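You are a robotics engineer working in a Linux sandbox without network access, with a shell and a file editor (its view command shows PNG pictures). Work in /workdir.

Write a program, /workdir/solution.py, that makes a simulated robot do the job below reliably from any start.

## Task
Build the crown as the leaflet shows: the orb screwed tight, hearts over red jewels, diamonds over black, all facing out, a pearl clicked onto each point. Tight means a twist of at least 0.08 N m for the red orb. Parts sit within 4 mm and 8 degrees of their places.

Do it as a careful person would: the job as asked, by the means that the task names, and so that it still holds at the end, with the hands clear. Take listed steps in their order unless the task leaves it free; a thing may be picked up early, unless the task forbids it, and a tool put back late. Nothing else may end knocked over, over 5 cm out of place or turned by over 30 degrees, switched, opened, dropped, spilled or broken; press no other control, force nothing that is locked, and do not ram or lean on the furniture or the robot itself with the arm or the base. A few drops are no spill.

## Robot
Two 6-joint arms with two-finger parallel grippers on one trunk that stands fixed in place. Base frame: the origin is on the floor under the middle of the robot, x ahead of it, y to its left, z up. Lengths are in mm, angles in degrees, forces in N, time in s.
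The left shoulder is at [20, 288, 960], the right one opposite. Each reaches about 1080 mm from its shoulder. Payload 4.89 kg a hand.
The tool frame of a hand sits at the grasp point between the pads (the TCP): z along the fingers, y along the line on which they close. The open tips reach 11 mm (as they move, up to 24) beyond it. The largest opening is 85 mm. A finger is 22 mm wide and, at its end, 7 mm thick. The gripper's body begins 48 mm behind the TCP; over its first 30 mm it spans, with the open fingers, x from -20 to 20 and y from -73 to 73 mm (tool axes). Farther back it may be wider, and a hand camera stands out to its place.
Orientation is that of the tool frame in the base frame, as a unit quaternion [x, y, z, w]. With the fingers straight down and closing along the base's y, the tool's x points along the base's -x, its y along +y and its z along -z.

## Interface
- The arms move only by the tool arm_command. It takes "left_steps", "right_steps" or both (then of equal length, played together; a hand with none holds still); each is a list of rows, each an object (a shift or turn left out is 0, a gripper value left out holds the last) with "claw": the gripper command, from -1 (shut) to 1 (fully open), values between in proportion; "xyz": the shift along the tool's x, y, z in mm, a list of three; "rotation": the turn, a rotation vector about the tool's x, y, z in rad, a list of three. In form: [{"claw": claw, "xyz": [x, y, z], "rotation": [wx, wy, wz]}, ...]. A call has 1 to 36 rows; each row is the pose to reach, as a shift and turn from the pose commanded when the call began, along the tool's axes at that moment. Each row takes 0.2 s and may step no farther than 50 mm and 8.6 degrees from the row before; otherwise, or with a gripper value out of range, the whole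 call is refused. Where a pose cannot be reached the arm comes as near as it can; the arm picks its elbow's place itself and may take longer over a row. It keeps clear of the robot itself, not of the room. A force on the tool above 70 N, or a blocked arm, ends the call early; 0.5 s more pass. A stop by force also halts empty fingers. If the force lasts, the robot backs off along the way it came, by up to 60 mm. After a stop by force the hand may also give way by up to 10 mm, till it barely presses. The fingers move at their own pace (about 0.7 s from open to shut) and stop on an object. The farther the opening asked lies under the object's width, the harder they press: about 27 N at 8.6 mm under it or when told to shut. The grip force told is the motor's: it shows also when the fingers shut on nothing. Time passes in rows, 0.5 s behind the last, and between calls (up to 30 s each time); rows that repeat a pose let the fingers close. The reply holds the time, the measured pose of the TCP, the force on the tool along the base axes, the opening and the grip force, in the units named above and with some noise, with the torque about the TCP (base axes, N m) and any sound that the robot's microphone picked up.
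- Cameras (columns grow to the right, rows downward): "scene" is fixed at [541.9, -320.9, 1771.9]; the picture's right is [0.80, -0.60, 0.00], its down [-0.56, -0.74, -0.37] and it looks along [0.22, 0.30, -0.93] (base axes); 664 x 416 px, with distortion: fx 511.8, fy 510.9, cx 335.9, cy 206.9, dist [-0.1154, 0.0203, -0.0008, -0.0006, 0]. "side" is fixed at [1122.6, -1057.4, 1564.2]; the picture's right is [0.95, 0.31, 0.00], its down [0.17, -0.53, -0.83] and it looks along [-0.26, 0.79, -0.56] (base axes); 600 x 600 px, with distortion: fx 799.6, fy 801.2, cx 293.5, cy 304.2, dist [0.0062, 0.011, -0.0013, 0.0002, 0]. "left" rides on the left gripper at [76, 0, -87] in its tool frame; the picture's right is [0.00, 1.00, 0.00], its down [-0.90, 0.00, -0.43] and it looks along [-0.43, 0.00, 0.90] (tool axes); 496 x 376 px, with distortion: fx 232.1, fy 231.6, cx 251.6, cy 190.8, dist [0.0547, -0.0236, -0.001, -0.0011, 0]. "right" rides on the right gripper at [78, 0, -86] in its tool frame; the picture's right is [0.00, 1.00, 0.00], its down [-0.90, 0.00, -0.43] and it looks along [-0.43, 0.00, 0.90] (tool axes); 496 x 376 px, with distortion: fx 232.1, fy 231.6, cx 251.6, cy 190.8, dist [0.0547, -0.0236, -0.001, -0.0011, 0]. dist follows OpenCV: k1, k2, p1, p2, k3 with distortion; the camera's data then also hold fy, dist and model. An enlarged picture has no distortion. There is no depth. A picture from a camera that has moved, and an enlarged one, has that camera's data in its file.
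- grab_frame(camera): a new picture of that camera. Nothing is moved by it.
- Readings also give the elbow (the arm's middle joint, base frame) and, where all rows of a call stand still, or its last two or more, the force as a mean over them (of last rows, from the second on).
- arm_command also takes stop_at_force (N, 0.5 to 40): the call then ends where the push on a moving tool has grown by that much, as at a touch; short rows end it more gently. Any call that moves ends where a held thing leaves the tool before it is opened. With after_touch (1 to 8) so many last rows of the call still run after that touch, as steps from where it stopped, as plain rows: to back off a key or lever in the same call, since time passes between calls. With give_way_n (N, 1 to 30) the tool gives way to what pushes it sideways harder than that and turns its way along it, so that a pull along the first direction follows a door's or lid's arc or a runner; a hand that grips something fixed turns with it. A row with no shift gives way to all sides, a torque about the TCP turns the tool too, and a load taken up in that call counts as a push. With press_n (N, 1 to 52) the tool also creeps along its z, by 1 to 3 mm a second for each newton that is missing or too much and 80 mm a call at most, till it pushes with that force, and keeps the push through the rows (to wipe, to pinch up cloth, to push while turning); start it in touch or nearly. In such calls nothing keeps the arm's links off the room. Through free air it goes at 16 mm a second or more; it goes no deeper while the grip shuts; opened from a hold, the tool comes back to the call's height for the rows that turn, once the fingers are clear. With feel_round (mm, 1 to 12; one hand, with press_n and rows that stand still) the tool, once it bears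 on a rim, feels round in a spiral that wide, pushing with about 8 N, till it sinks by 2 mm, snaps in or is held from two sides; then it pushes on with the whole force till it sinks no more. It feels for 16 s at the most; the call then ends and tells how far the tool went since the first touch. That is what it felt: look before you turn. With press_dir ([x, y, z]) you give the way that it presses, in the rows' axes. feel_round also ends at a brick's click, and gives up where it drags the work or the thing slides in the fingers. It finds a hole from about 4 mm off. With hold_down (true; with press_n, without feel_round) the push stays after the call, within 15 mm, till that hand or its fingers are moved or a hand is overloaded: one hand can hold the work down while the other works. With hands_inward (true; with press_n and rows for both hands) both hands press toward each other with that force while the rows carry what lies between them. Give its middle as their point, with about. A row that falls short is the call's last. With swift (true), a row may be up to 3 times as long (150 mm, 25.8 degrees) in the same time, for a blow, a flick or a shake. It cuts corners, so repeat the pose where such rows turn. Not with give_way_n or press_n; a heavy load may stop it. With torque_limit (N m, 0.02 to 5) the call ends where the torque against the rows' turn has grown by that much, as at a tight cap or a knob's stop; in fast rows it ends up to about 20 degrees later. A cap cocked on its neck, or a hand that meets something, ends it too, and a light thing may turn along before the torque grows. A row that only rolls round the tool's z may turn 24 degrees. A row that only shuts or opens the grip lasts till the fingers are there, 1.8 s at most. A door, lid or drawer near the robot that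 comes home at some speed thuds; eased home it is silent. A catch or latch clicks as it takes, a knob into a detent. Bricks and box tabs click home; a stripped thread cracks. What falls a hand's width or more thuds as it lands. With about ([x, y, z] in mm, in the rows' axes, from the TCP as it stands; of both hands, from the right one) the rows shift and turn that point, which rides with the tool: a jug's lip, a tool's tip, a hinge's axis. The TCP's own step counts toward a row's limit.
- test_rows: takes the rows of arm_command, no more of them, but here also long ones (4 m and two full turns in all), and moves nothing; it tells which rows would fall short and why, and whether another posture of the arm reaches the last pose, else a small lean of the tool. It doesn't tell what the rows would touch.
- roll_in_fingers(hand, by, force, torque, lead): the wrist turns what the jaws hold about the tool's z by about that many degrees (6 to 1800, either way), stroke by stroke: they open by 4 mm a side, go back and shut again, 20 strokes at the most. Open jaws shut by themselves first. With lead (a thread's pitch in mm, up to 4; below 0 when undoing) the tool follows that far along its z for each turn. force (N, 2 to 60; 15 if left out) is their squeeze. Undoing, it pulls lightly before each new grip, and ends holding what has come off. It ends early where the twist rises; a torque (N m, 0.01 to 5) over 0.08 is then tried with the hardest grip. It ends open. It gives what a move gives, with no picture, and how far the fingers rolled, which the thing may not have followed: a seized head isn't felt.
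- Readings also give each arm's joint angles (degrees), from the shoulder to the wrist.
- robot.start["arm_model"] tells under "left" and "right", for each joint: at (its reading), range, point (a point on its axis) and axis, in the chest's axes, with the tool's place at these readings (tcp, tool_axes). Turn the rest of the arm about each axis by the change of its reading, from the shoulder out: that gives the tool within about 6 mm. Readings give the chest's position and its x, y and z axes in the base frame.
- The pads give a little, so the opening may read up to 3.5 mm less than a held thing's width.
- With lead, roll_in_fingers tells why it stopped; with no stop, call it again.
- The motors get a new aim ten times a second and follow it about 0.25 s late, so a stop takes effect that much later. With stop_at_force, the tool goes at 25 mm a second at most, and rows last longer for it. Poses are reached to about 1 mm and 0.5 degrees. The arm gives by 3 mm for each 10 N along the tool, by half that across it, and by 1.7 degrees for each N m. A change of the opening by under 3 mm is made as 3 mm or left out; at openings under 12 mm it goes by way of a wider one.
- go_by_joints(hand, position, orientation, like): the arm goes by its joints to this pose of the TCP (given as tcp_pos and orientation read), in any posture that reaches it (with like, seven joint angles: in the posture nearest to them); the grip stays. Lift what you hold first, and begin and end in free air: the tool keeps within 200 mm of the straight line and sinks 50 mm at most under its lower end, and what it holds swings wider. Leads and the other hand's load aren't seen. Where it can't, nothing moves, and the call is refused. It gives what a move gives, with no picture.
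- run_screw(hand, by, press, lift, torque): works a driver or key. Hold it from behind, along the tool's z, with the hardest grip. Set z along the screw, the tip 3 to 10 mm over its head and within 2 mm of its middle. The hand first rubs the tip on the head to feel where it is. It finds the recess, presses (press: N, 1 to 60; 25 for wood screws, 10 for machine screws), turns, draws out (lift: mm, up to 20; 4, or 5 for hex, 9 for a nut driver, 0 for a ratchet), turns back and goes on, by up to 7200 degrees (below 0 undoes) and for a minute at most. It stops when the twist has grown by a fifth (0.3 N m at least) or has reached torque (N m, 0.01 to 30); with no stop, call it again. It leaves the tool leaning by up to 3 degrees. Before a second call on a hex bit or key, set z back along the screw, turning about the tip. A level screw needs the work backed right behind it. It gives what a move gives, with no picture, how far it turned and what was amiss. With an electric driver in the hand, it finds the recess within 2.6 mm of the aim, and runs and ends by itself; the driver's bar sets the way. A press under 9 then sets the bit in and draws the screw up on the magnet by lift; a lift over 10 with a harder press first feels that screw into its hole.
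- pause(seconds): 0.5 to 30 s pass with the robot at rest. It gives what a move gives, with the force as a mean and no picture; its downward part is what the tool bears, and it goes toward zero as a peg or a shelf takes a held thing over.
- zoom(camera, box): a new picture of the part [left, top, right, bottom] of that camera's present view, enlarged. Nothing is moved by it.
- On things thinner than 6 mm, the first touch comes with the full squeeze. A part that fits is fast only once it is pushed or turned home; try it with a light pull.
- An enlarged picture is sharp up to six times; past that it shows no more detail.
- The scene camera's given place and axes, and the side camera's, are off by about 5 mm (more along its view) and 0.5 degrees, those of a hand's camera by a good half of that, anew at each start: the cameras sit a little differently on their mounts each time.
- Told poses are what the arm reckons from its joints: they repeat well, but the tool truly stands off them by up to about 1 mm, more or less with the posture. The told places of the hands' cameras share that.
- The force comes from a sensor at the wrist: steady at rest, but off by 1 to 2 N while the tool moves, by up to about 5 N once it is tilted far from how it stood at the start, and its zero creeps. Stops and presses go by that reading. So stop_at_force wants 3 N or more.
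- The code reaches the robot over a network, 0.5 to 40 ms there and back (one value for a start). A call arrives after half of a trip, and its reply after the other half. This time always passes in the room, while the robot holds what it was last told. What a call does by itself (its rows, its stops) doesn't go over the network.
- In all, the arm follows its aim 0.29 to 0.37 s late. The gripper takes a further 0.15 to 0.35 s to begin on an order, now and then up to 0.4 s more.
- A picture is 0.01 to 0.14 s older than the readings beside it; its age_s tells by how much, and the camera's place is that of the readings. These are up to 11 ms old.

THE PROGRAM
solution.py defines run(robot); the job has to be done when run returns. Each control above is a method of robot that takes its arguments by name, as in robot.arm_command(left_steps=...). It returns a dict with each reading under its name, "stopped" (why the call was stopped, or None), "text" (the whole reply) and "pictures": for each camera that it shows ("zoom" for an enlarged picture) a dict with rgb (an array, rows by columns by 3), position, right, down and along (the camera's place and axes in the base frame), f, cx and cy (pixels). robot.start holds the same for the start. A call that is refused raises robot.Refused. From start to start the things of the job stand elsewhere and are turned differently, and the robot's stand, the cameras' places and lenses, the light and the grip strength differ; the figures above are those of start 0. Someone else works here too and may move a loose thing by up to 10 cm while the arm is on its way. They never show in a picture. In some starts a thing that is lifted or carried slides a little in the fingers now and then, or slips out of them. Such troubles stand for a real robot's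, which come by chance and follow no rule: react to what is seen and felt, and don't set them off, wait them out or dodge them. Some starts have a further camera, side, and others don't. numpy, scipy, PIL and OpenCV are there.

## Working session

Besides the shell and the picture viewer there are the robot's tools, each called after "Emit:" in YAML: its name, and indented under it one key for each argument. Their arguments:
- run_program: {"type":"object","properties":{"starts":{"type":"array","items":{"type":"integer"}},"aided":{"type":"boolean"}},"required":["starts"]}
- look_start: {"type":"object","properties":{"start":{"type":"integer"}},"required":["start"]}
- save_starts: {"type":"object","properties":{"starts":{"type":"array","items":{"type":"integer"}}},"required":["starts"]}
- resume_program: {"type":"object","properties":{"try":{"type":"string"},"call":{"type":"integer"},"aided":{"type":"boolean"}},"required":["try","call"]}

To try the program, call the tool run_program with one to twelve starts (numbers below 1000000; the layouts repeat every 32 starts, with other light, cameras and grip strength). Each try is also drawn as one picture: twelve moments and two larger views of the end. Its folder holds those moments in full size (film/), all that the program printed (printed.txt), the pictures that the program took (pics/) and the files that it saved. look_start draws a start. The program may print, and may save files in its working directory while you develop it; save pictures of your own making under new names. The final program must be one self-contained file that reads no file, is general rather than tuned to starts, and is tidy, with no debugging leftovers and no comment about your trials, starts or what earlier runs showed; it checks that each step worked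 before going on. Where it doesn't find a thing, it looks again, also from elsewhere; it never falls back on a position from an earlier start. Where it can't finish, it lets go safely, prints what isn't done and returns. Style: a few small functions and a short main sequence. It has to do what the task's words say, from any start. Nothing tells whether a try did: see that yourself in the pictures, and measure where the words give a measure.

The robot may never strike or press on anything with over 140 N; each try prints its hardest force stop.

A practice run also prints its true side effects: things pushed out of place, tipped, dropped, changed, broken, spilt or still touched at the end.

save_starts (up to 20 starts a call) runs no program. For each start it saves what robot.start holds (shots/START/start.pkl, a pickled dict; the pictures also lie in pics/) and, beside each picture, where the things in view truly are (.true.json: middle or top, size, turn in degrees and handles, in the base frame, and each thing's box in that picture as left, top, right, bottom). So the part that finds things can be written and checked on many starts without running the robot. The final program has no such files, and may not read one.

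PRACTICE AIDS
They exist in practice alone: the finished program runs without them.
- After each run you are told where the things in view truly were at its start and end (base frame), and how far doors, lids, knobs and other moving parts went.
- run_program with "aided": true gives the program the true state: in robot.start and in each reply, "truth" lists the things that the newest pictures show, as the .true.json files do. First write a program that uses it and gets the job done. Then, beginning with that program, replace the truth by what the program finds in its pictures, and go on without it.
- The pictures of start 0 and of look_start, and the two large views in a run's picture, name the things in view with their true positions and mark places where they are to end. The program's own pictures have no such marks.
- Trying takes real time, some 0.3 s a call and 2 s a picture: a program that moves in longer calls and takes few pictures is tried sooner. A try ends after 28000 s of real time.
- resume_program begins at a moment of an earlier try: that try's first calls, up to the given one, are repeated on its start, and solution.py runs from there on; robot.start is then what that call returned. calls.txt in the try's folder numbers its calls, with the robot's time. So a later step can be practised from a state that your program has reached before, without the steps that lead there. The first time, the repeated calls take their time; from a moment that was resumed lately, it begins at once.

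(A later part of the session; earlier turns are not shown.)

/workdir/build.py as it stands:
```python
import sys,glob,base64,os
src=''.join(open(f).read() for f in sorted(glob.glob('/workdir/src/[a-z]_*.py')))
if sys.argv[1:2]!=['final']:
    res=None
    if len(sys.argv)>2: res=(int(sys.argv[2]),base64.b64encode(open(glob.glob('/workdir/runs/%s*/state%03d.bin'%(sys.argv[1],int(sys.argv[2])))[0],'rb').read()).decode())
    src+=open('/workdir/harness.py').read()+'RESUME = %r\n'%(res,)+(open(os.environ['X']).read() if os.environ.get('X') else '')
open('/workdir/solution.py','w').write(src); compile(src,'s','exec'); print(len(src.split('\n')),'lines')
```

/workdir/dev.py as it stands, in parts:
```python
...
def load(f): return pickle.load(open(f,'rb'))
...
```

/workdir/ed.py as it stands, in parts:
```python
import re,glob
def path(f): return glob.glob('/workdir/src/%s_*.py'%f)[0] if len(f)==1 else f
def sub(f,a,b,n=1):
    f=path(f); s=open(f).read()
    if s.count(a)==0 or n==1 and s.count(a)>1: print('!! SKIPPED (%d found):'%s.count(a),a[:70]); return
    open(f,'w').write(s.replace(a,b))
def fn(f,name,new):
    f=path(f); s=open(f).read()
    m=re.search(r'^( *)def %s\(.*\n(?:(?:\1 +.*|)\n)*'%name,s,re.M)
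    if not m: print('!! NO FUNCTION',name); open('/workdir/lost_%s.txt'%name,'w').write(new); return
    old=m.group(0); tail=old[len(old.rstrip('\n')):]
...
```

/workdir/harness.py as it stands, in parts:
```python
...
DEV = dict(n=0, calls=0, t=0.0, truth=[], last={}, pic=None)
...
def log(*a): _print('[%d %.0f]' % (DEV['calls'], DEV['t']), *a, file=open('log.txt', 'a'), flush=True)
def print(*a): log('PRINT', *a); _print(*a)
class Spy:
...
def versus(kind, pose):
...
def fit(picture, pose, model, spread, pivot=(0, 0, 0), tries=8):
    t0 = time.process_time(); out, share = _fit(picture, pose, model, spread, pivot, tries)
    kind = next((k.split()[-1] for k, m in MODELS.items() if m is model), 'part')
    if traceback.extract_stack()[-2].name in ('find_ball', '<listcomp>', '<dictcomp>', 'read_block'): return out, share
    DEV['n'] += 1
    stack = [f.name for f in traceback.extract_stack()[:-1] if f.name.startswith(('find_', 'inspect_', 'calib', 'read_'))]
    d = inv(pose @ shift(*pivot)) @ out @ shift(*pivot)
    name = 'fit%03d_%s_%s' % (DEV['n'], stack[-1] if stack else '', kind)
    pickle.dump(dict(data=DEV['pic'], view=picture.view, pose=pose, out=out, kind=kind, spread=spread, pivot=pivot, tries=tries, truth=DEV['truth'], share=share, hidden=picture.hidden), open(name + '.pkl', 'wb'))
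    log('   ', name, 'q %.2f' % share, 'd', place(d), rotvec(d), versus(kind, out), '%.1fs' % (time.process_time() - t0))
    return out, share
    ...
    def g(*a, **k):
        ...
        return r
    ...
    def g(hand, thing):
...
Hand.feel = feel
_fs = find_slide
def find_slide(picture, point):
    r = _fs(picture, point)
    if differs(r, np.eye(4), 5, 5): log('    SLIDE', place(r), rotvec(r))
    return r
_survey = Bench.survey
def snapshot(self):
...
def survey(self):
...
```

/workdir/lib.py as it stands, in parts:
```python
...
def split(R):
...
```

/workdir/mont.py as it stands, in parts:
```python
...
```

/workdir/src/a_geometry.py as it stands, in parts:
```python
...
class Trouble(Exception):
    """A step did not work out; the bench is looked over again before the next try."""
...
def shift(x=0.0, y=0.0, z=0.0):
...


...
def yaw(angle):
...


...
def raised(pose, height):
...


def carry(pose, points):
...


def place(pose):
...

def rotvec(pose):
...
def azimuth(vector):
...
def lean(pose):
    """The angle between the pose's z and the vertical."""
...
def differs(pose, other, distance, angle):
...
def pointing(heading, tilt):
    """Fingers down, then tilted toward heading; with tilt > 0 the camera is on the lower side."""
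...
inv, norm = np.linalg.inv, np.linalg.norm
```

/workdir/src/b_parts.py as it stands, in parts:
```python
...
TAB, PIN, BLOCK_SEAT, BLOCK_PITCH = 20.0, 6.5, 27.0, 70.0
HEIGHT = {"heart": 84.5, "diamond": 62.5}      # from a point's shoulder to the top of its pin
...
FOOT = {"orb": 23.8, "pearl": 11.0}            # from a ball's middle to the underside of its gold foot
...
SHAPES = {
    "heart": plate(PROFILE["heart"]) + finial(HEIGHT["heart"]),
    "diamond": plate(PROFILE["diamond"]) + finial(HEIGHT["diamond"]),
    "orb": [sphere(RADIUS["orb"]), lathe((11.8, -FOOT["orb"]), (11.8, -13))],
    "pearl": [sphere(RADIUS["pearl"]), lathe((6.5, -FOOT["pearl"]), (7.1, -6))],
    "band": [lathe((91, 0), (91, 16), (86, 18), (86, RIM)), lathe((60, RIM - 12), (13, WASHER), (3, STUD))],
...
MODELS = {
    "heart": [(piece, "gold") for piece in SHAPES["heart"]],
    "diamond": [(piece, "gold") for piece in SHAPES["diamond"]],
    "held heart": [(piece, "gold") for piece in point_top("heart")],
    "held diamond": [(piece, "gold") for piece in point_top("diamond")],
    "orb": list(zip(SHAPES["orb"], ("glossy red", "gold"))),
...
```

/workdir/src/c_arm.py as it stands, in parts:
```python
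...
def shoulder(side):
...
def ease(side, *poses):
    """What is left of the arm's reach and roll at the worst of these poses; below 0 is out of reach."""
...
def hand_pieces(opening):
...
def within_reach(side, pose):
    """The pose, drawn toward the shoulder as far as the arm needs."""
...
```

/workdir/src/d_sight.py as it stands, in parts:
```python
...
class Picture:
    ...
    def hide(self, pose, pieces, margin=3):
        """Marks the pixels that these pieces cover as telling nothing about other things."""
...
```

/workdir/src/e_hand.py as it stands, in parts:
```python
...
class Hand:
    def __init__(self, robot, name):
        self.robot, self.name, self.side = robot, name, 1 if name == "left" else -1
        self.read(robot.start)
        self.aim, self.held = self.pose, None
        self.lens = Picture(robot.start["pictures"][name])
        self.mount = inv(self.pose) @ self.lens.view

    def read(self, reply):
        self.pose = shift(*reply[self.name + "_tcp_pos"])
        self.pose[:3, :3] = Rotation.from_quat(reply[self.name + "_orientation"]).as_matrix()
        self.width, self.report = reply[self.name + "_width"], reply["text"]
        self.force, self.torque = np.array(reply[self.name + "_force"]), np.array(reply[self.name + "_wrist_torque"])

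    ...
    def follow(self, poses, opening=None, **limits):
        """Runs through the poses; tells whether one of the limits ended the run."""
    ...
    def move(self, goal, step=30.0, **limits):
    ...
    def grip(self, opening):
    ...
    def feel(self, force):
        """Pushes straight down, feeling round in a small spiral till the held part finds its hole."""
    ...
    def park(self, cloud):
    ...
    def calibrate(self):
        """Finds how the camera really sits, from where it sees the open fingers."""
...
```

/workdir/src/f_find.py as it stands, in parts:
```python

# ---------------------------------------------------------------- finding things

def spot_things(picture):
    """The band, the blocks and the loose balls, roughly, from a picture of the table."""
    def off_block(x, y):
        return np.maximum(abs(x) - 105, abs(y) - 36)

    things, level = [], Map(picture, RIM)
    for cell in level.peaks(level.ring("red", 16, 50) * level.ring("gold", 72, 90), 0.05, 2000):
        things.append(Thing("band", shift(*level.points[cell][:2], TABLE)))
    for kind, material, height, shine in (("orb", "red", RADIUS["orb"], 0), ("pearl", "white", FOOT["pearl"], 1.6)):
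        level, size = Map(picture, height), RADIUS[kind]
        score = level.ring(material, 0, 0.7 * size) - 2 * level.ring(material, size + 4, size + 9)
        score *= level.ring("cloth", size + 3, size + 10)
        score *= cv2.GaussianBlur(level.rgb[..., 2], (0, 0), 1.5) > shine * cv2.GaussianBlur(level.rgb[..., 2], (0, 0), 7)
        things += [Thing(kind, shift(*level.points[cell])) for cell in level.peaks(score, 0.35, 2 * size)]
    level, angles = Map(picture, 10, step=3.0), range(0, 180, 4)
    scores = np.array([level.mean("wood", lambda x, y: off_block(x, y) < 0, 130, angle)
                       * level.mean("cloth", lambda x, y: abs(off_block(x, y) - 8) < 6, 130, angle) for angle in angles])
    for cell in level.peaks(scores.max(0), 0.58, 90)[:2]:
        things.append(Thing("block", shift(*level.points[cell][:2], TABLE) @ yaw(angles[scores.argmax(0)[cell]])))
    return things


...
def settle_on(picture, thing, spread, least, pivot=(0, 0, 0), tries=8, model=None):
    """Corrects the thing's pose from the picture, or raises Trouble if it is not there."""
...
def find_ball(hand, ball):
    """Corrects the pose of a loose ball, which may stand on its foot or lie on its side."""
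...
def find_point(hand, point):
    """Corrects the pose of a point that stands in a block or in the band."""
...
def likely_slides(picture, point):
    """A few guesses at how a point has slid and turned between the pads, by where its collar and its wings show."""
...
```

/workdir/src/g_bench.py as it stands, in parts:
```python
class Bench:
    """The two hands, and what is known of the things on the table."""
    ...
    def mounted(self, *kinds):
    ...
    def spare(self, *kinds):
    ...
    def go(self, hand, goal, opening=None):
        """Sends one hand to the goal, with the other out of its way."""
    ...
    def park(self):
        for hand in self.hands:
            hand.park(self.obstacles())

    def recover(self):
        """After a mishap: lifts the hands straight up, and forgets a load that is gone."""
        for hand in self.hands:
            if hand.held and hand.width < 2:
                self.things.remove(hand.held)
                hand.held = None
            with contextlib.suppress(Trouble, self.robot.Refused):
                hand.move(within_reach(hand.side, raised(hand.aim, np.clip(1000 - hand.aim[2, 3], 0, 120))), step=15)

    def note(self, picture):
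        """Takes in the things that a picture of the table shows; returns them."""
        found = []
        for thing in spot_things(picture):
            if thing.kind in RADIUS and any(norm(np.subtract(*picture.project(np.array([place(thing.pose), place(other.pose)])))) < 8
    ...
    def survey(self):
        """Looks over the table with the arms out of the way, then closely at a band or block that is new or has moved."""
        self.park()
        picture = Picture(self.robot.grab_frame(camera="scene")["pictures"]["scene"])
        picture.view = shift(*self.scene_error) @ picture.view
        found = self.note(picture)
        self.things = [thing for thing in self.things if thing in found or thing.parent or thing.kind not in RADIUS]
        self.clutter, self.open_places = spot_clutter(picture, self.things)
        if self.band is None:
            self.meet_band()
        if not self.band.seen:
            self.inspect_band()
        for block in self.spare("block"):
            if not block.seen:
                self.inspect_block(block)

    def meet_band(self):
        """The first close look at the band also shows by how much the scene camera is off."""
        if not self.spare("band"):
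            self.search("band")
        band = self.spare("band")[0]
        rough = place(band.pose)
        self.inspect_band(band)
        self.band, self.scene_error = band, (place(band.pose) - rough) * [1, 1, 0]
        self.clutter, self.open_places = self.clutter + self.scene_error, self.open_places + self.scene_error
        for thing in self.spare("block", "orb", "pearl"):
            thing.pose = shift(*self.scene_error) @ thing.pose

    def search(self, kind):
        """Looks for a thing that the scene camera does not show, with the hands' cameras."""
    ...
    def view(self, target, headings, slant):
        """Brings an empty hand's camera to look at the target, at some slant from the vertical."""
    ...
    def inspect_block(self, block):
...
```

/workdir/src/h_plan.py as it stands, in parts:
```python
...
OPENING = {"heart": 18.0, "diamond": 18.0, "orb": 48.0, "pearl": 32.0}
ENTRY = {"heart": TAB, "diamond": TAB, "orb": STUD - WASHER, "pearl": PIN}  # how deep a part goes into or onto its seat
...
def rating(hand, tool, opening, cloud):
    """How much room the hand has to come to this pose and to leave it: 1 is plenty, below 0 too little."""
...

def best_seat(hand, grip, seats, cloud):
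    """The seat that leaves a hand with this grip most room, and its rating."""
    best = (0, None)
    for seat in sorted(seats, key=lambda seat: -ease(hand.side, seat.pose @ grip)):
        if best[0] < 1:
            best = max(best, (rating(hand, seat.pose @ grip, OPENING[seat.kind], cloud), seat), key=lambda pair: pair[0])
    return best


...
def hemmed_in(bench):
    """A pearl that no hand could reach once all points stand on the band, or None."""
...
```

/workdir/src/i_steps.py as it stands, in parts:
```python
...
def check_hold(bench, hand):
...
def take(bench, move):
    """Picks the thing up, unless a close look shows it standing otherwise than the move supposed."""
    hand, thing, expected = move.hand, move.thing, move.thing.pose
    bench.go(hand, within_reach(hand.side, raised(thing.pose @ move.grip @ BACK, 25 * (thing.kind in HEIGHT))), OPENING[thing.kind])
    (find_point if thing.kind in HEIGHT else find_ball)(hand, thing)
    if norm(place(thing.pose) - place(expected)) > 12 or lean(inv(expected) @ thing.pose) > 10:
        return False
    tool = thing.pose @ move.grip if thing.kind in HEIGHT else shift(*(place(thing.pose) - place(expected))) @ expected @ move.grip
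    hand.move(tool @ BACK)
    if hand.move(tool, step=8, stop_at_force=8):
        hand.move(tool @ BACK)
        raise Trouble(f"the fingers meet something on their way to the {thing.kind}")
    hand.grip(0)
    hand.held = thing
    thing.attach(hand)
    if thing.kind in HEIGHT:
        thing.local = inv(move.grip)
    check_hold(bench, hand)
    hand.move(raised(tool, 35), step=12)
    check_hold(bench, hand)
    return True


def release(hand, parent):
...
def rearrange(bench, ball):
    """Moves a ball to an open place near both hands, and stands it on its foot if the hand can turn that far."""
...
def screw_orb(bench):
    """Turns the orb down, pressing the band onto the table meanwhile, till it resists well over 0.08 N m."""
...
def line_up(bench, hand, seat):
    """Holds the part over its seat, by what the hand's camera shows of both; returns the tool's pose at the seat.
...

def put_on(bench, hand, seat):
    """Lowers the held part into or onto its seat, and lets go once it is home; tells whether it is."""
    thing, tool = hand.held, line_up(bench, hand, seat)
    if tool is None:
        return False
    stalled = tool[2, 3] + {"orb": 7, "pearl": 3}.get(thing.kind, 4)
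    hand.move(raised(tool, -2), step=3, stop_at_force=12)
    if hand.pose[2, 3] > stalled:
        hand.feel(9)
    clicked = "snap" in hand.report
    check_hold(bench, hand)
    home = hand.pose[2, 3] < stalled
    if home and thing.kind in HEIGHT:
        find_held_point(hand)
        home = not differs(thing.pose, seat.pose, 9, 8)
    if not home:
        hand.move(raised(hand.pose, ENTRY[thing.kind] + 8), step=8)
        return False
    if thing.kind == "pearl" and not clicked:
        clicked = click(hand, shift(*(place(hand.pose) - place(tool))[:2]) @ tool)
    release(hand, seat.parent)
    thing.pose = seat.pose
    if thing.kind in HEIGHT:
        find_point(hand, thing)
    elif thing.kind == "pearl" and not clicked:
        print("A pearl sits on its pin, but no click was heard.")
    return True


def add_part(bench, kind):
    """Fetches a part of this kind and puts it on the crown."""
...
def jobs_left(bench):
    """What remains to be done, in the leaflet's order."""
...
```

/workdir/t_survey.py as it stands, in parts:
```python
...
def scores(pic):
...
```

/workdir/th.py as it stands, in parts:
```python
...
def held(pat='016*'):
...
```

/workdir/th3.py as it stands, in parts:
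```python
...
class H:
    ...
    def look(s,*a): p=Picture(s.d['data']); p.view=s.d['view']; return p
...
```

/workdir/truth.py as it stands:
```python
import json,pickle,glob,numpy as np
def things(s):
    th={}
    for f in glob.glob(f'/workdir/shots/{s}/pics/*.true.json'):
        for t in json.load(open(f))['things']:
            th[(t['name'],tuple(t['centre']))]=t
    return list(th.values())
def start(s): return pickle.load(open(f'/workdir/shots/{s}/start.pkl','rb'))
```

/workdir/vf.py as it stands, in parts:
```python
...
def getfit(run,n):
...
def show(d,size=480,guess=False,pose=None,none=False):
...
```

```bash
cd /workdir; cat > st1.py <<'E'
import sys,glob,re
import numpy as np
rows={}
for f in sorted(sum([glob.glob('/workdir/runs/%s*/log.txt'%r) for r in sys.argv[1:]],[])):
    ctx=''
    for l in open(f):
        if ' take ' in l: ctx='take'
        if ' put_on ' in l: ctx='put'
        m=re.search(r'fit(\d+)_(\w+) q (\S+) d \[(.*?)\] \[(.*?)\] err \[(.*?)\]',l)
        if m:
            e=np.array(m[6].split(),float); rows.setdefault((ctx if 'find_point' in m[2] else '',m[2]),[]).append((float(m[3]),np.linalg.norm(e[:2]),f.split('/')[-2],m[1]))
for k,v in sorted(rows.items()):
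    q=np.array([x[0] for x in v]); e=np.array([x[1] for x in v]); g=e<3.5
    if g.sum()==0: continue
    print(k,len(v),'good q min/p10/med %.2f %.2f %.2f'%(q[g].min(),np.percentile(q[g],10),np.median(q[g])),'err med/p90 %.1f %.1f'%(np.median(e[g]),np.percentile(e[g],90)),'| bad:',[(x[0],round(x[1]),x[2][4:].replace('start',''),x[3]) for x in v if x[1]>=3.5][:9] if 'held_point' not in k[1] else '')
E
python3 st1.py 018 020
```

```text
('', 'find_band_band') 516 good q min/p10/med 0.25 0.54 0.84 err med/p90 0.7 1.3 | bad: []
('', 'find_held_ball_orb') 16 good q min/p10/med 0.52 0.55 0.64 err med/p90 0.9 1.5 | bad: []
('', 'find_held_ball_pearl') 69 good q min/p10/med 0.12 0.34 0.54 err med/p90 0.7 1.7 | bad: [(0.06, 10, '66', '092'), (0.07, 11, '66', '095')]
('', 'find_held_point_diamond') 152 good q min/p10/med 0.32 0.58 0.73 err med/p90 0.6 1.8 | bad: 
('', 'find_held_point_heart') 356 good q min/p10/med 0.45 0.66 0.74 err med/p90 0.5 1.2 | bad: 
('', 'find_pin_diamond') 35 good q min/p10/med 0.43 0.56 0.63 err med/p90 1.0 1.8 | bad: [(0.03, 5, '66', '082')]
('', 'find_pin_heart') 34 good q min/p10/med 0.50 0.51 0.72 err med/p90 1.3 2.1 | bad: [(0.13, 25, '38', '116'), (0.08, 23, '38', '121'), (0.11, 26, '38', '126')]
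('', 'inspect_block_block') 36 good q min/p10/med 0.47 0.51 0.55 err med/p90 1.3 2.0 | bad: []
('put', 'find_point_diamond') 23 good q min/p10/med 0.40 0.49 0.55 err med/p90 0.5 0.8 | bad: []
('put', 'find_point_heart') 27 good q min/p10/med 0.41 0.50 0.54 err med/p90 0.5 1.3 | bad: [(0.29, 18, '38', '053'), (0.32, 16, '55', '042')]
('take', 'find_point_diamond') 45 good q min/p10/med 0.48 0.56 0.72 err med/p90 0.6 1.0 | bad: []
('take', 'find_point_heart') 53 good q min/p10/med 0.41 0.56 0.69 err med/p90 0.6 1.2 | bad: []
```

```bash
cd /workdir; cat > e1.py <<'E'
from ed import *
fn('f','fit_held_point','')
fn('f','find_held_point','''
def find_held_point(hand):
    """The pads keep the plate flat, with or without its raised emblem between them, but it may slide."""
    point = hand.held
    point.pose = point.pose @ shift(inv(point.local)[0, 3] - np.clip(hand.width / 2 - 2, 0, 1))
    picture = hand.look(carry(point.pose, np.vstack(SHAPES[point.kind])), 16)
    fits = [fit(picture, point.pose @ slide, MODELS["held " + point.kind], (0.3, 1.5, 3, 2, 0.4, 0.6), (0, 0, 25), 3)
            for slide in [np.eye(4)] + likely_slides(picture, point)]
    pose, share = fits[np.argmax([share + 0.03 * (rank < 2) for rank, (_, share) in enumerate(fits)])]
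    if share < 0.4:
        raise Trouble(f"the {point.kind} in the fingers cannot be made out")
    point.pose = pose
''')
fn('f','find_held_ball','''
def find_held_ball(hand):
    """The pads keep a ball midway between them, but it may slide along them and turn about them."""
    ball, model = hand.held, MODELS[hand.held.kind]
    ball.local = shift(y=-ball.local[1, 3]) @ ball.local
    picture = hand.look(place(ball.pose), FOOT[ball.kind] + 16)
    picture.hide(hand.pose, hand_pieces(hand.width - 2)[:2], 4)
    square = yaw(azimuth(ball.local[1, :3]) - 90)
    pose = fit(picture, ball.pose @ square, model[:1], (2.5, 0.2, 2.5, 0.1, 0.1, 0.1), tries=6)[0]
    pose, share = fit(picture, pose, model, (0.1, 0.1, 0.1, 1, 12, 0.1), tries=8)
    if share > 0.45 and differs(pose, ball.pose @ square, 2.5, 7):
        ball.pose = pose @ inv(square)
''')
E
python3 e1.py; cat > t_hb.py <<'E'
from vf import *
import re
# held ball: shares of the kept pose and of the fitted one, and true errors
for run in sorted(glob.glob('runs/018*')+glob.glob('runs/020*')):
    fs=sorted(glob.glob(run+'/fit*held_ball_part.pkl'))
    for f in fs:
        n=int(re.search(r'fit(\d+)',f)[1]); a=getfit(run[5:],n); b=getfit(run[5:],n+1); k=b['kind']
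        kept=fit(a['pic'],a['pose'],MODELS[k],(0.3,0.2,0.3,0.5,1,0.1),tries=1)[1]
        T=[t for t in b['truth'] if t['name']==dict(orb='red orb',pearl='pearl')[k]]
        if not T: continue
        mid=dict(orb=-4.4,pearl=-1)[k]
        e=lambda P:min(([*np.round(carry(P,[0,0,mid])-t['centre'],1),round(lean(P)),t['tilt']] for t in T),key=lambda v:norm(v[:3]))
        if differs(b['out'],a['pose'],2.0,6) or norm(e(a['pose'])[:2])>2.2: print(run[5:],n,k,'kept %.2f new %.2f'%(kept,b['share']),np.array(e(a['pose'])),np.array(e(b['out'])))
E
cat dev.py | head -20; OMP_NUM_THREADS=1 python3 t_hb.py
```

```text
import sys,time,pickle,glob,os
exec(''.join(open(f).read() for f in sorted(glob.glob('/workdir/src/[a-z]_*.py'))))
from mont import mont
np.set_printoptions(linewidth=200,suppress=True,precision=2)
def load(f): return pickle.load(open(f,'rb'))
def draw(pic,pose,model,scale=1,gain=1.4,col=(0,255,255),im=None):
    if im is None: im=cv2.resize(np.clip(pic.rgb*gain,0,255).astype(np.uint8),None,fx=scale,fy=scale,interpolation=cv2.INTER_CUBIC)
    pts,_,_=outline(pic,pose,[m[0] for m in model])
    for u,v in (pic.project(carry(pose,pts))+.5)*scale-.5:
        cv2.circle(im,(int(round(u)),int(round(v))),0,col,-1)
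    return im
def scan(pic,pose,a,b,w=(0,0,0),n=600,least=.12):
    a,b,w=[np.array(v,float) for v in(a,b,w)]
    t=np.linspace(0,1,n); pts=a+t[None,:,None]*(b-a)+np.linspace(-1,1,9)[:,None,None]*w
    s=pic.sample(pic.project(carry(pose,pts))).mean(0); g=norm(gaussian_filter1d(s,3,axis=0,order=1),axis=1)
    k=np.argmax(abs(b-a))
    return [(round(float(pts[4,i,k]),2),round(float(g[i]/g.max()),1)) for i in range(1,n-1) if g[i]>g[i-1] and g[i]>=g[i+1] and g[i]>least*g.max()]
def flat(pic,pose,ax,ay,xr,yr,res=.1,gain=1.4,grid=5,off=(0,0,0)):
    xs=np.arange(*xr,res); ys=np.arange(yr[1],yr[0],-res)
    pts=np.array(off,float)+xs[None,:,None]*np.eye(3)[ax]+ys[:,None,None]*np.eye(3)[ay]
018_start43 120 pearl kept 0.49 new 0.43 [-0.3  0.   0.3  1.   1. ] [ 1.6  0.8 -0.8  5.   1. ]
020_start38 114 pearl kept 0.01 new 0.44 [-1.9 -1.3 -2.8  2.   4. ] [ 1.2  1.1 -0.4  5.   4. ]
020_start57 91 pearl kept 0.45 new 0.44 [ 0.1 -0.  -0.2  1.   0. ] [-1.2  0.7  0.9  7.   0. ]
020_start57 97 pearl kept 0.67 new 0.68 [-0.6  0.8  1.9  0.   7. ] [ 0.6 -0.1  0.7  8.   7. ]
020_start60 98 pearl kept 0.42 new 0.34 [0.8 2.1 0.4 0.  0. ] [ 2.3  1.3 -0.5  2.   0. ]
020_start64 153 pearl kept 0.32 new 0.32 [-0.5 -0.1 -0.3  0.   0. ] [-2.8  1.2  1.5  7.   0. ]
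020_start64 156 pearl kept 0.54 new 0.54 [-2.6  0.8  2.1  0.   6. ] [-2.8  0.8  2.2  1.   6. ]
020_start64 168 pearl kept 0.49 new 0.13 [-0.7 -0.7  0.   0.   1. ] [ 1.7 -0.1  2.7  4.   1. ]
020_start66 80 pearl kept 0.10 new 0.12 [ 1.1 -2.5 -0.5  0.   0. ] [ 1.3 -3.1  1.7 10.   0. ]
020_start66 91 pearl kept 0.32 new 0.06 [ 5.4  3.5  0.2  1.  12. ] [ 8.   5.4  1.4  8.  12. ]
020_start66 94 pearl kept 0.07 new 0.07 [ 8.3  5.6 -0.3  1.   4. ] [ 9.3  6.3 -0.4  5.   4. ]
```

```bash
cd /workdir; cat > e2.py <<'E'
from ed import *
fn('f','find_held_ball','''
def find_held_ball(hand):
    """The pads keep a ball midway between them, but it may slide along them and turn about them."""
    ball, model = hand.held, MODELS[hand.held.kind]
    ball.local = shift(y=-ball.local[1, 3]) @ ball.local
    picture = hand.look(place(ball.pose), FOOT[ball.kind] + 16)
    picture.hide(hand.pose, hand_pieces(hand.width - 2)[:2], 4)
    square = yaw(azimuth(ball.local[1, :3]) - 90)
    unmoved = fit(picture, ball.pose @ square, model, (0.3, 0.2, 0.3, 0.5, 1, 0.1), tries=1)[1]
    pose = fit(picture, ball.pose @ square, model[:1], (2.5, 0.2, 2.5, 0.1, 0.1, 0.1), tries=6)[0]
    pose, share = fit(picture, pose, model, (0.1, 0.1, 0.1, 1, 12, 0.1), tries=8)
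    if share > max(0.35, unmoved + 0.15):
        ball.pose = pose @ inv(square)
''')
sub('e','''        self.read(robot.start)
        self.aim, self.held = self.pose, None
''','''        self.held, self.clicked = None, False
        self.read(robot.start)
        self.aim = self.pose
''')
sub('e','''        self.width, self.report = reply[self.name + "_width"], reply["text"]
''','''        self.width, self.clicked = reply[self.name + "_width"], self.clicked or "snap" in reply["text"]
''')
fn('h','best_seat','''
def in_sight(hand, tool, seat, cloud):
    """How clear a view the camera has of the pin that a pearl is meant for, on the scale of the ratings."""
    ray = np.linspace(place(raised(tool, PIN + 14) @ hand.mount), carry(seat.pose, [0, 0, -FOOT["pearl"]]), 21)[:16]
    return (min(norm(cloud - spot, axis=1).min() for spot in ray) - 5) / 5


def best_seat(hand, grip, seats, cloud):
    """The seat that leaves a hand with this grip most room, and its rating."""
    best = (0, None)
    for seat in sorted(seats, key=lambda seat: -ease(hand.side, seat.pose @ grip)):
        room = rating(hand, seat.pose @ grip, OPENING[seat.kind], cloud) if best[0] < 1 else 0
        if room > best[0] and seat.kind == "pearl" and seat.parent:
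            room = min(room, in_sight(hand, seat.pose @ grip, seat, cloud))
        best = max(best, (room, seat), key=lambda pair: pair[0])
    return best
''')
sub('i','''    hand.move(raised(tool, 35), step=12)
    check_hold(bench, hand)
    return True''','''    hand.move(raised(tool, 35), step=12)
    if thing.kind in HEIGHT:
        hand.move(within_reach(hand.side, raised(tool, 70)), step=20)
    check_hold(bench, hand)
    return True''')
fn('i','click','''
def click(bench, hand, tool):
    """Pushes a pearl down on its pin till it clicks, with a new grip if the fingers slide off it; False if it is beside the pin."""
    for _ in range(3):
        idle = hand.force[2]
        for depth in range(7, 26, 3):
            hand.follow([raised(tool, -depth)] * 2)
            push = hand.force[2] - idle
            if hand.clicked or push > 30 or hand.pose[2, 3] < tool[2, 3] - 10:
                break
        if push < 2 and not hand.clicked:
            return False
        hand.move(raised(hand.pose, 1), step=6)
        if hand.clicked:
            break
        hand.grip(OPENING["pearl"])
        hand.move(tool, step=6)
        hand.grip(0)
        check_hold(bench, hand)
    return True
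''')
fn('i','put_on','''
def put_on(bench, hand, seat):
    """Lowers the held part into or onto its seat, and lets go once it is home; tells whether it is."""
    thing, tool = hand.held, line_up(bench, hand, seat)
    if tool is None:
        return False
    stalled, hand.clicked = tool[2, 3] + {"orb": 7, "pearl": 3}.get(thing.kind, 4), False
    hand.move(raised(tool, -2), step=3, stop_at_force=12)
    if hand.pose[2, 3] > stalled:
        hand.feel(9)
    check_hold(bench, hand)
    home = hand.pose[2, 3] < stalled
    if home and thing.kind == "pearl" and not hand.clicked:
        home = click(bench, hand, shift(*(place(hand.pose) - place(tool))[:2]) @ tool)
    if not home:
        hand.move(raised(hand.pose @ inv(hand.pose) @ tool, ENTRY[thing.kind] + 8), step=8)
        return False
    release(hand, seat.parent)
    thing.pose = seat.pose
    if thing.kind in HEIGHT:
        find_point(hand, thing)
    elif thing.kind == "pearl" and not hand.clicked:
        bench.things.remove(thing)
        raise Trouble("the pearl does not click onto its pin")
    return True
''')
sub('i','raised(hand.pose @ inv(hand.pose) @ tool, ENTRY[thing.kind] + 8)','raised(hand.pose, tool[2, 3] - hand.pose[2, 3] + ENTRY[thing.kind] + 12)')
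E
python3 e2.py; python3 - <<'E'
import json,glob,numpy as np
# distance of pearls from the band at the starts
d=[]
for f in sorted(glob.glob('/workdir/shots/*/**/*scene*.true.json',recursive=True)):
    T=json.load(open(f)); T=T if isinstance(T,list) else T.get('things',T)
    b=[t for t in T if t['name']=='crown band']
    if not b: continue
    b=np.array(b[0]['centre'][:2]); d.append((f.split('/')[3],int(max(np.linalg.norm(np.array(t['centre'][:2])-b) for t in T if t['name'] in('pearl','red orb'))),b.astype(int).tolist()))
print(sorted(d,key=lambda x:-x[1])[:5],[x for x in d if x[0] in('14','46')],len(d))
E
```

```text
[('30', 463, [882, 6]), ('23', 433, [905, -17]), ('12', 428, [763, 83]), ('1', 427, [796, -54]), ('24', 424, [783, 25])] [('14', 414, [850, -140])] 32
```

```bash
cd /workdir; cat > e3.py <<'E'
from ed import *
sub('f','''yaw(angles[scores.argmax(0)[cell]])))
    return things''','''yaw(angles[scores.argmax(0)[cell]])))
    return [thing for thing in things if norm(place(thing.pose) - place(things[0].pose)) < KIT_SPREAD]''')
sub('f','''# ---------------------------------------------------------------- finding things
''','''# ---------------------------------------------------------------- finding things

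KIT_SPREAD = 560.0  # what lies farther from the band belongs to another kit

''')
fn('f','find_point','''
def find_point(hand, point, least):
    """Corrects the pose of a point that stands in a block or in the band."""
    picture = hand.look(carry(point.pose, np.vstack(SHAPES[point.kind])), 10)
    settle_on(picture, point, (2, 2, 1, 1.5, 1.5, 2), least)
    point.seen = True
''')
sub('i','''    (find_point if thing.kind in HEIGHT else find_ball)(hand, thing)
''','''    find_point(hand, thing, 0.25) if thing.kind in HEIGHT else find_ball(hand, thing)
''')
sub('i','''        find_point(hand, thing)
''','''        find_point(hand, thing, 0.36)
''')
sub('g','''                self.inspect_block(block)

''','''                self.inspect_block(block)
        for point in self.mounted(*HEIGHT):
            if not point.seen:
                self.inspect_point(point)

''')
sub('g','''        if not self.spare("band"):
            self.search("band")
''','''        for hand in self.hands:
            hand.calibrate()
        if not self.spare("band"):
            self.search("band")
''')
open(path('g'),'a').write('''
    def inspect_point(self, point):
        """Looks from elsewhere for a point that was let go in the band, and counts it as fallen if it does not show."""
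        heading = azimuth(point.pose[:3, 0])
        hand = self.view(carry(point.pose, [0, 0, 30]), [heading + turn for turn in (-30, 0, 30, 150, 180, 210)], 45)
        try:
            find_point(hand, point, 0.36)
        except Trouble:
            self.things.remove(point)
''')
fn('g','recover','''
    def recover(self):
        """After a mishap: lifts the hands straight up, forgets a load that is gone, and doubts where things stand."""
        for hand in self.hands:
            if hand.held and hand.width < 2:
                self.things.remove(hand.held)
                hand.held = None
            with contextlib.suppress(Trouble, self.robot.Refused):
                hand.move(within_reach(hand.side, raised(hand.aim, np.clip(1000 - hand.aim[2, 3], 0, 120))), step=15)
        if len(self.mounted(*HEIGHT)) < 6 and not any(hand.held for hand in self.hands):
            for block in self.spare("block"):
                block.seen = False
''')
fn('i','run','''
def do_next_job(bench, first_try):
    bench.survey()
    job = jobs_left(bench)[0]
    if first_try and job in ("orb", *HEIGHT) and (pearl := hemmed_in(bench)):
        rearrange(bench, pearl)
    if job == "screw":
        screw_orb(bench)
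    else:
        add_part(bench, job)


def clear_away(bench):
    """Lowers whatever a hand still holds onto an open place, and takes the arms back."""
    for hand in bench.hands:
        for spot in sorted(bench.open_places, key=lambda spot: norm(spot - shoulder(hand.side) - [450, 0, 0]))[:30:10]:
            with contextlib.suppress(Trouble, bench.robot.Refused):
                if hand.held:
                    bench.go(hand, shift(*spot) @ shift(z=130) @ pointing(0, 0))
                    hand.move(raised(hand.aim, -104), step=6, stop_at_force=4)
                    release(hand, None)
    with contextlib.suppress(Trouble, bench.robot.Refused):
        bench.park()


def run(robot):
    bench, troubles = Bench(robot), 0
    while jobs_left(bench) and troubles < 5:
        try:
            do_next_job(bench, first_try=not troubles)
            troubles = 0
        except (Trouble, robot.Refused) as trouble:
            troubles += 1
            print("Trouble:", trouble)
            bench.recover()
    clear_away(bench)
    print("Not done: " + ", ".join(jobs_left(bench)) if jobs_left(bench) else "The crown is built.")
''')
sub('harness.py','''_fs = find_slide
def find_slide(picture, point):
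    r = _fs(picture, point)
    if differs(r, np.eye(4), 5, 5): log('    SLIDE', place(r), rotvec(r))
    return r
''','''def held_logged(name):
    f = globals()[name]
    def g(hand):
        thing = hand.held; DEV['n'] += 1; DEV['quiet'] = []; d = dict(pose=thing.pose, kind=('held ' if thing.kind in HEIGHT else '') + thing.kind, hand=hand.pose, width=hand.width, mount=hand.mount)
        try: return f(hand)
        finally:
            d.update(out=thing.pose, data=DEV['pic'], view=hand.lens.view, truth=DEV['truth'], share=max(DEV['quiet'], default=0)); n = 'fit%03d_%s_%s' % (DEV['n'], name, thing.kind); s = inv(d['pose']) @ thing.pose
            pickle.dump(d, open(n + '.pkl', 'wb')); log('   ', n, 'q %.2f' % d['share'], 'd', place(s), rotvec(s), versus(thing.kind, thing.pose), 'SLIDE' if differs(s, np.eye(4), 5, 6) else ''); DEV['quiet'] = None
    globals()[name] = g
held_logged('find_held_point'); held_logged('find_held_ball')
''')
sub('harness.py','''    kind = next((k.split()''','''    if DEV.get('quiet') is not None:
        DEV['quiet'].append(share); return out, share
    kind = next((k.split()''')
E
python3 e3.py; cat mock.py | head -60; python3 build.py
```

```text
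from dev import *
import truth as T, builtins, dis, types
def undefined():
    def walk(c):
        for i in dis.get_instructions(c):
            if i.opname=='LOAD_GLOBAL' and i.argval not in globals() and not hasattr(builtins,i.argval): print('UNDEFINED',i.argval,c.co_name)
        for k in c.co_consts:
            if isinstance(k,types.CodeType): walk(k)
    walk(compile(''.join(open(f).read() for f in sorted(glob.glob('/workdir/src/[a-z]_*.py'))),'s','exec'))
import dev
def world(s,rng):
    W=[];pts=[]
    for t in T.things(s):
        c=np.array(t['centre']); n=t['name']
        if 'point' in n: pts.append(Thing('heart' if 'heart' in n else 'diamond',shift(c[0],c[1],767)@yaw(t['yaw']-90)))
        if 'crown' in n: W.append(Thing('band',shift(c[0],c[1],740)@yaw(t['yaw']+30)))
        if n=='pearl': W.append(Thing('pearl',shift(c[0],c[1],751)))
        if 'orb' in n: W.append(Thing('orb',shift(c[0],c[1],755)@yaw(t['yaw']+180)@shift(4)@pitch(82.5)))
    for p in pts:
        near=[q for q in pts if norm(place(q.pose)-place(p.pose))<80]
        if len(near)==3:
            b=Thing('block',raised(p.pose,-27)); W.append(b)
            for q in near: q.attach(b)
    return W+pts
class Fake:
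    Refused=ZeroDivisionError
    def __init__(s,n):
        s.start=T.start(n); s.rows=0; s.calls=0; s.pics=0; s.w={'left':85,'right':85}; s.P={}; s.snap=False; s.tz=0; s.turned=0
        for h in s.w:
            P=shift(*s.start[h+'_tcp_pos']); P[:3,:3]=Rotation.from_quat(s.start[h+'_orientation']).as_matrix(); s.P[h]=P
    def arm_command(s,**kw):
        h='left' if 'left_steps' in kw else 'right'; rows=kw[h+'_steps']; s.rows+=len(rows); s.calls+=1; P0=s.P[h]; sd=1 if h=='left' else -1; stopped=None
        for r in rows:
            P=P0@shift(*r['xyz'])@spin(np.degrees(r['rotation'])); d=inv(s.P[h])@P
            assert norm(place(d))<=50 and norm(rotvec(d))<=8.6,('step',place(d),norm(rotvec(d)))
            st,roll,_=posture(sd,P); assert st<813 and abs(roll)<174 and abs(roll-posture(sd,s.P[h])[1])<30,('reach',st,roll,place(P))
            s.P[h]=P
            if 'claw' in r:
                w=(r['claw']+1)*42.5; s.w[h]=w if w>0 else 29
            if 'torque_limit' in kw:
                s.turned+=norm(rotvec(d))
                if s.turned>1150: stopped='torque'; break
        s.tz=s.tz+.1 if len(rows)==2 else 0
        return {h+'_tcp_pos':place(s.P[h]).copy(),h+'_orientation':Rotation.from_matrix(s.P[h][:3,:3]).as_quat(),h+'_width':s.w[h],h+'_force':[0,0,0],h+'_wrist_torque':[0,0,s.tz],'text':'heard: snap','stopped':stopped}
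    def grab_frame(s,camera): s.pics+=1; return s.start
    def zoom(s,camera,box): s.pics+=1; return {'pictures':{'zoom':s.start['pictures']['left']}}
def trial(n,verbose=False):
    R=Fake(n); W=world(n,None); ev=[]; g=dev.__dict__
    pic=Picture(R.start['pictures']['scene']); F=spot_things(pic); cl,sp=spot_clutter(pic,F)
    c=[place(t.pose) for t in W if t.kind=='band'][0]; err=c-[place(t.pose) for t in F if t.kind=='band'][0]; cl=cl+err; sp=sp+err
    b=[t for t in W if t.kind=='block']; ax=b[0].pose[:3,0]+b[1].pose[:3,0]; ax/=norm(ax); lat=np.cross([0,0,1],-ax)
    cl=cl[((cl-c)@-ax>110)|((cl-c)@lat<-520)|(cl[:,2]>1010)]
    def survey(self):
        self.park(); R.pics+=1
        if not self.things:
            self.things=W; self.band=[t for t in W if t.kind=='band'][0]; self.clutter=cl; self.open_places=sp
            for k in b: self.view(carry(k.pose,[0,0,30]),[wrap(azimuth(k.pose[:3,0]),180)+t for t in(-35,35,145,215)],40)
        if not self.band.seen: self.inspect_band()
    Bench.survey=survey
    g['fit']=lambda picture,pose,*a,**k:(pose,1); g['read_jewels']=lambda *a:None
1440 lines
```

```bash
cd /workdir; export OMP_NUM_THREADS=1; sed -n 60,100p mock.py; (timeout 500 python3 mock.py 0 2 6 14 > m1.txt 2>&1 &) ; timeout 500 python3 mock.py 1 3 5 7 2>&1 | tail; sleep 20; cat m1.txt | tail
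```

```text
    g['fit']=lambda picture,pose,*a,**k:(pose,1); g['read_jewels']=lambda *a:None
    g['find_held_point']=lambda hand:0; g['find_band']=lambda hand,band,r,s: hand.look(place(band.pose),90); g['find_ball']=lambda hand,b: hand.look(place(b.pose),40)
    for name in('turn_crown','rearrange','take'):
        def wrapf(f,name=name):
            def w(*a):
                if name!='take': ev.append(name[0].upper())
                else: m=a[1]; ev.append('%s%s%d'%(m.thing.kind[0],m.hand.name[0],180-lean(m.thing.pose@m.grip)))
                return f(*a)
            return w
        g[name]=wrapf(ORIG[name])
    t0=time.time(); dev.print=lambda *a: ev.append(' '.join(map(str,a)))
    run(R)
    print(n,' '.join(ev),'| sim %d pics %d cpu %d'%(R.rows*.2+R.calls*.6,R.pics,time.time()-t0),flush=True)
ORIG={k:globals()[k] for k in('turn_crown','rearrange','take')}
if __name__=='__main__':
    undefined()
    for n in sys.argv[1:]:
        try: trial(int(n))
        except AssertionError as e:
            import traceback; print(n,'ASSERT',e,[f.name for f in traceback.extract_tb(e.__traceback__)])
1 R ol30 ol15 hl30 hr30 hl30 dr15 dr15 dl15 pl15 pr15 pr15 pr15 pl15 pl15 The crown is built. | sim 624 pics 57 cpu 21
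3 R or29 or15 hl30 hr29 hl30 dr14 dr14 dr24 pl15 pr15 pl15 pr15 pl15 pl15 The crown is built. | sim 617 pics 57 cpu 25
5 R or45 or15 hl30 hl30 hr39 dl15 dr15 dr19 pl15 pr15 pr15 pl15 pr15 pr30 The crown is built. | sim 618 pics 57 cpu 32
7 R ol54 ol15 hl30 hr29 T hl30 dr14 dr14 dl15 pl15 pr15 pl15 pr15 pl30 pl38 The crown is built. | sim 651 pics 59 cpu 19
0 R or30 ol14 hl30 hr30 T hl30 dl15 dr15 T dr15 pl15 pl15 pr15 pr15 pr15 pr45 The crown is built. | sim 693 pics 61 cpu 27
2 R or30 ol15 hl30 hr30 T hl30 dr15 dl15 T dr15 pr15 pr15 pr15 pl15 pl30 pl45 The crown is built. | sim 670 pics 61 cpu 26
6 R or0 R or54 or15 hl30 hl30 T hr30 dr15 dl15 T dr15 pl15 pr15 pr15 pl15 pr15 pl30 The crown is built. | sim 700 pics 62 cpu 32
14 R ol54 or15 hr29 hl29 T hr49 dr14 dr19 T dl14 pr15 pl15 pl15 pr15 pl15 pr30 The crown is built. | sim 665 pics 61 cpu 26
```

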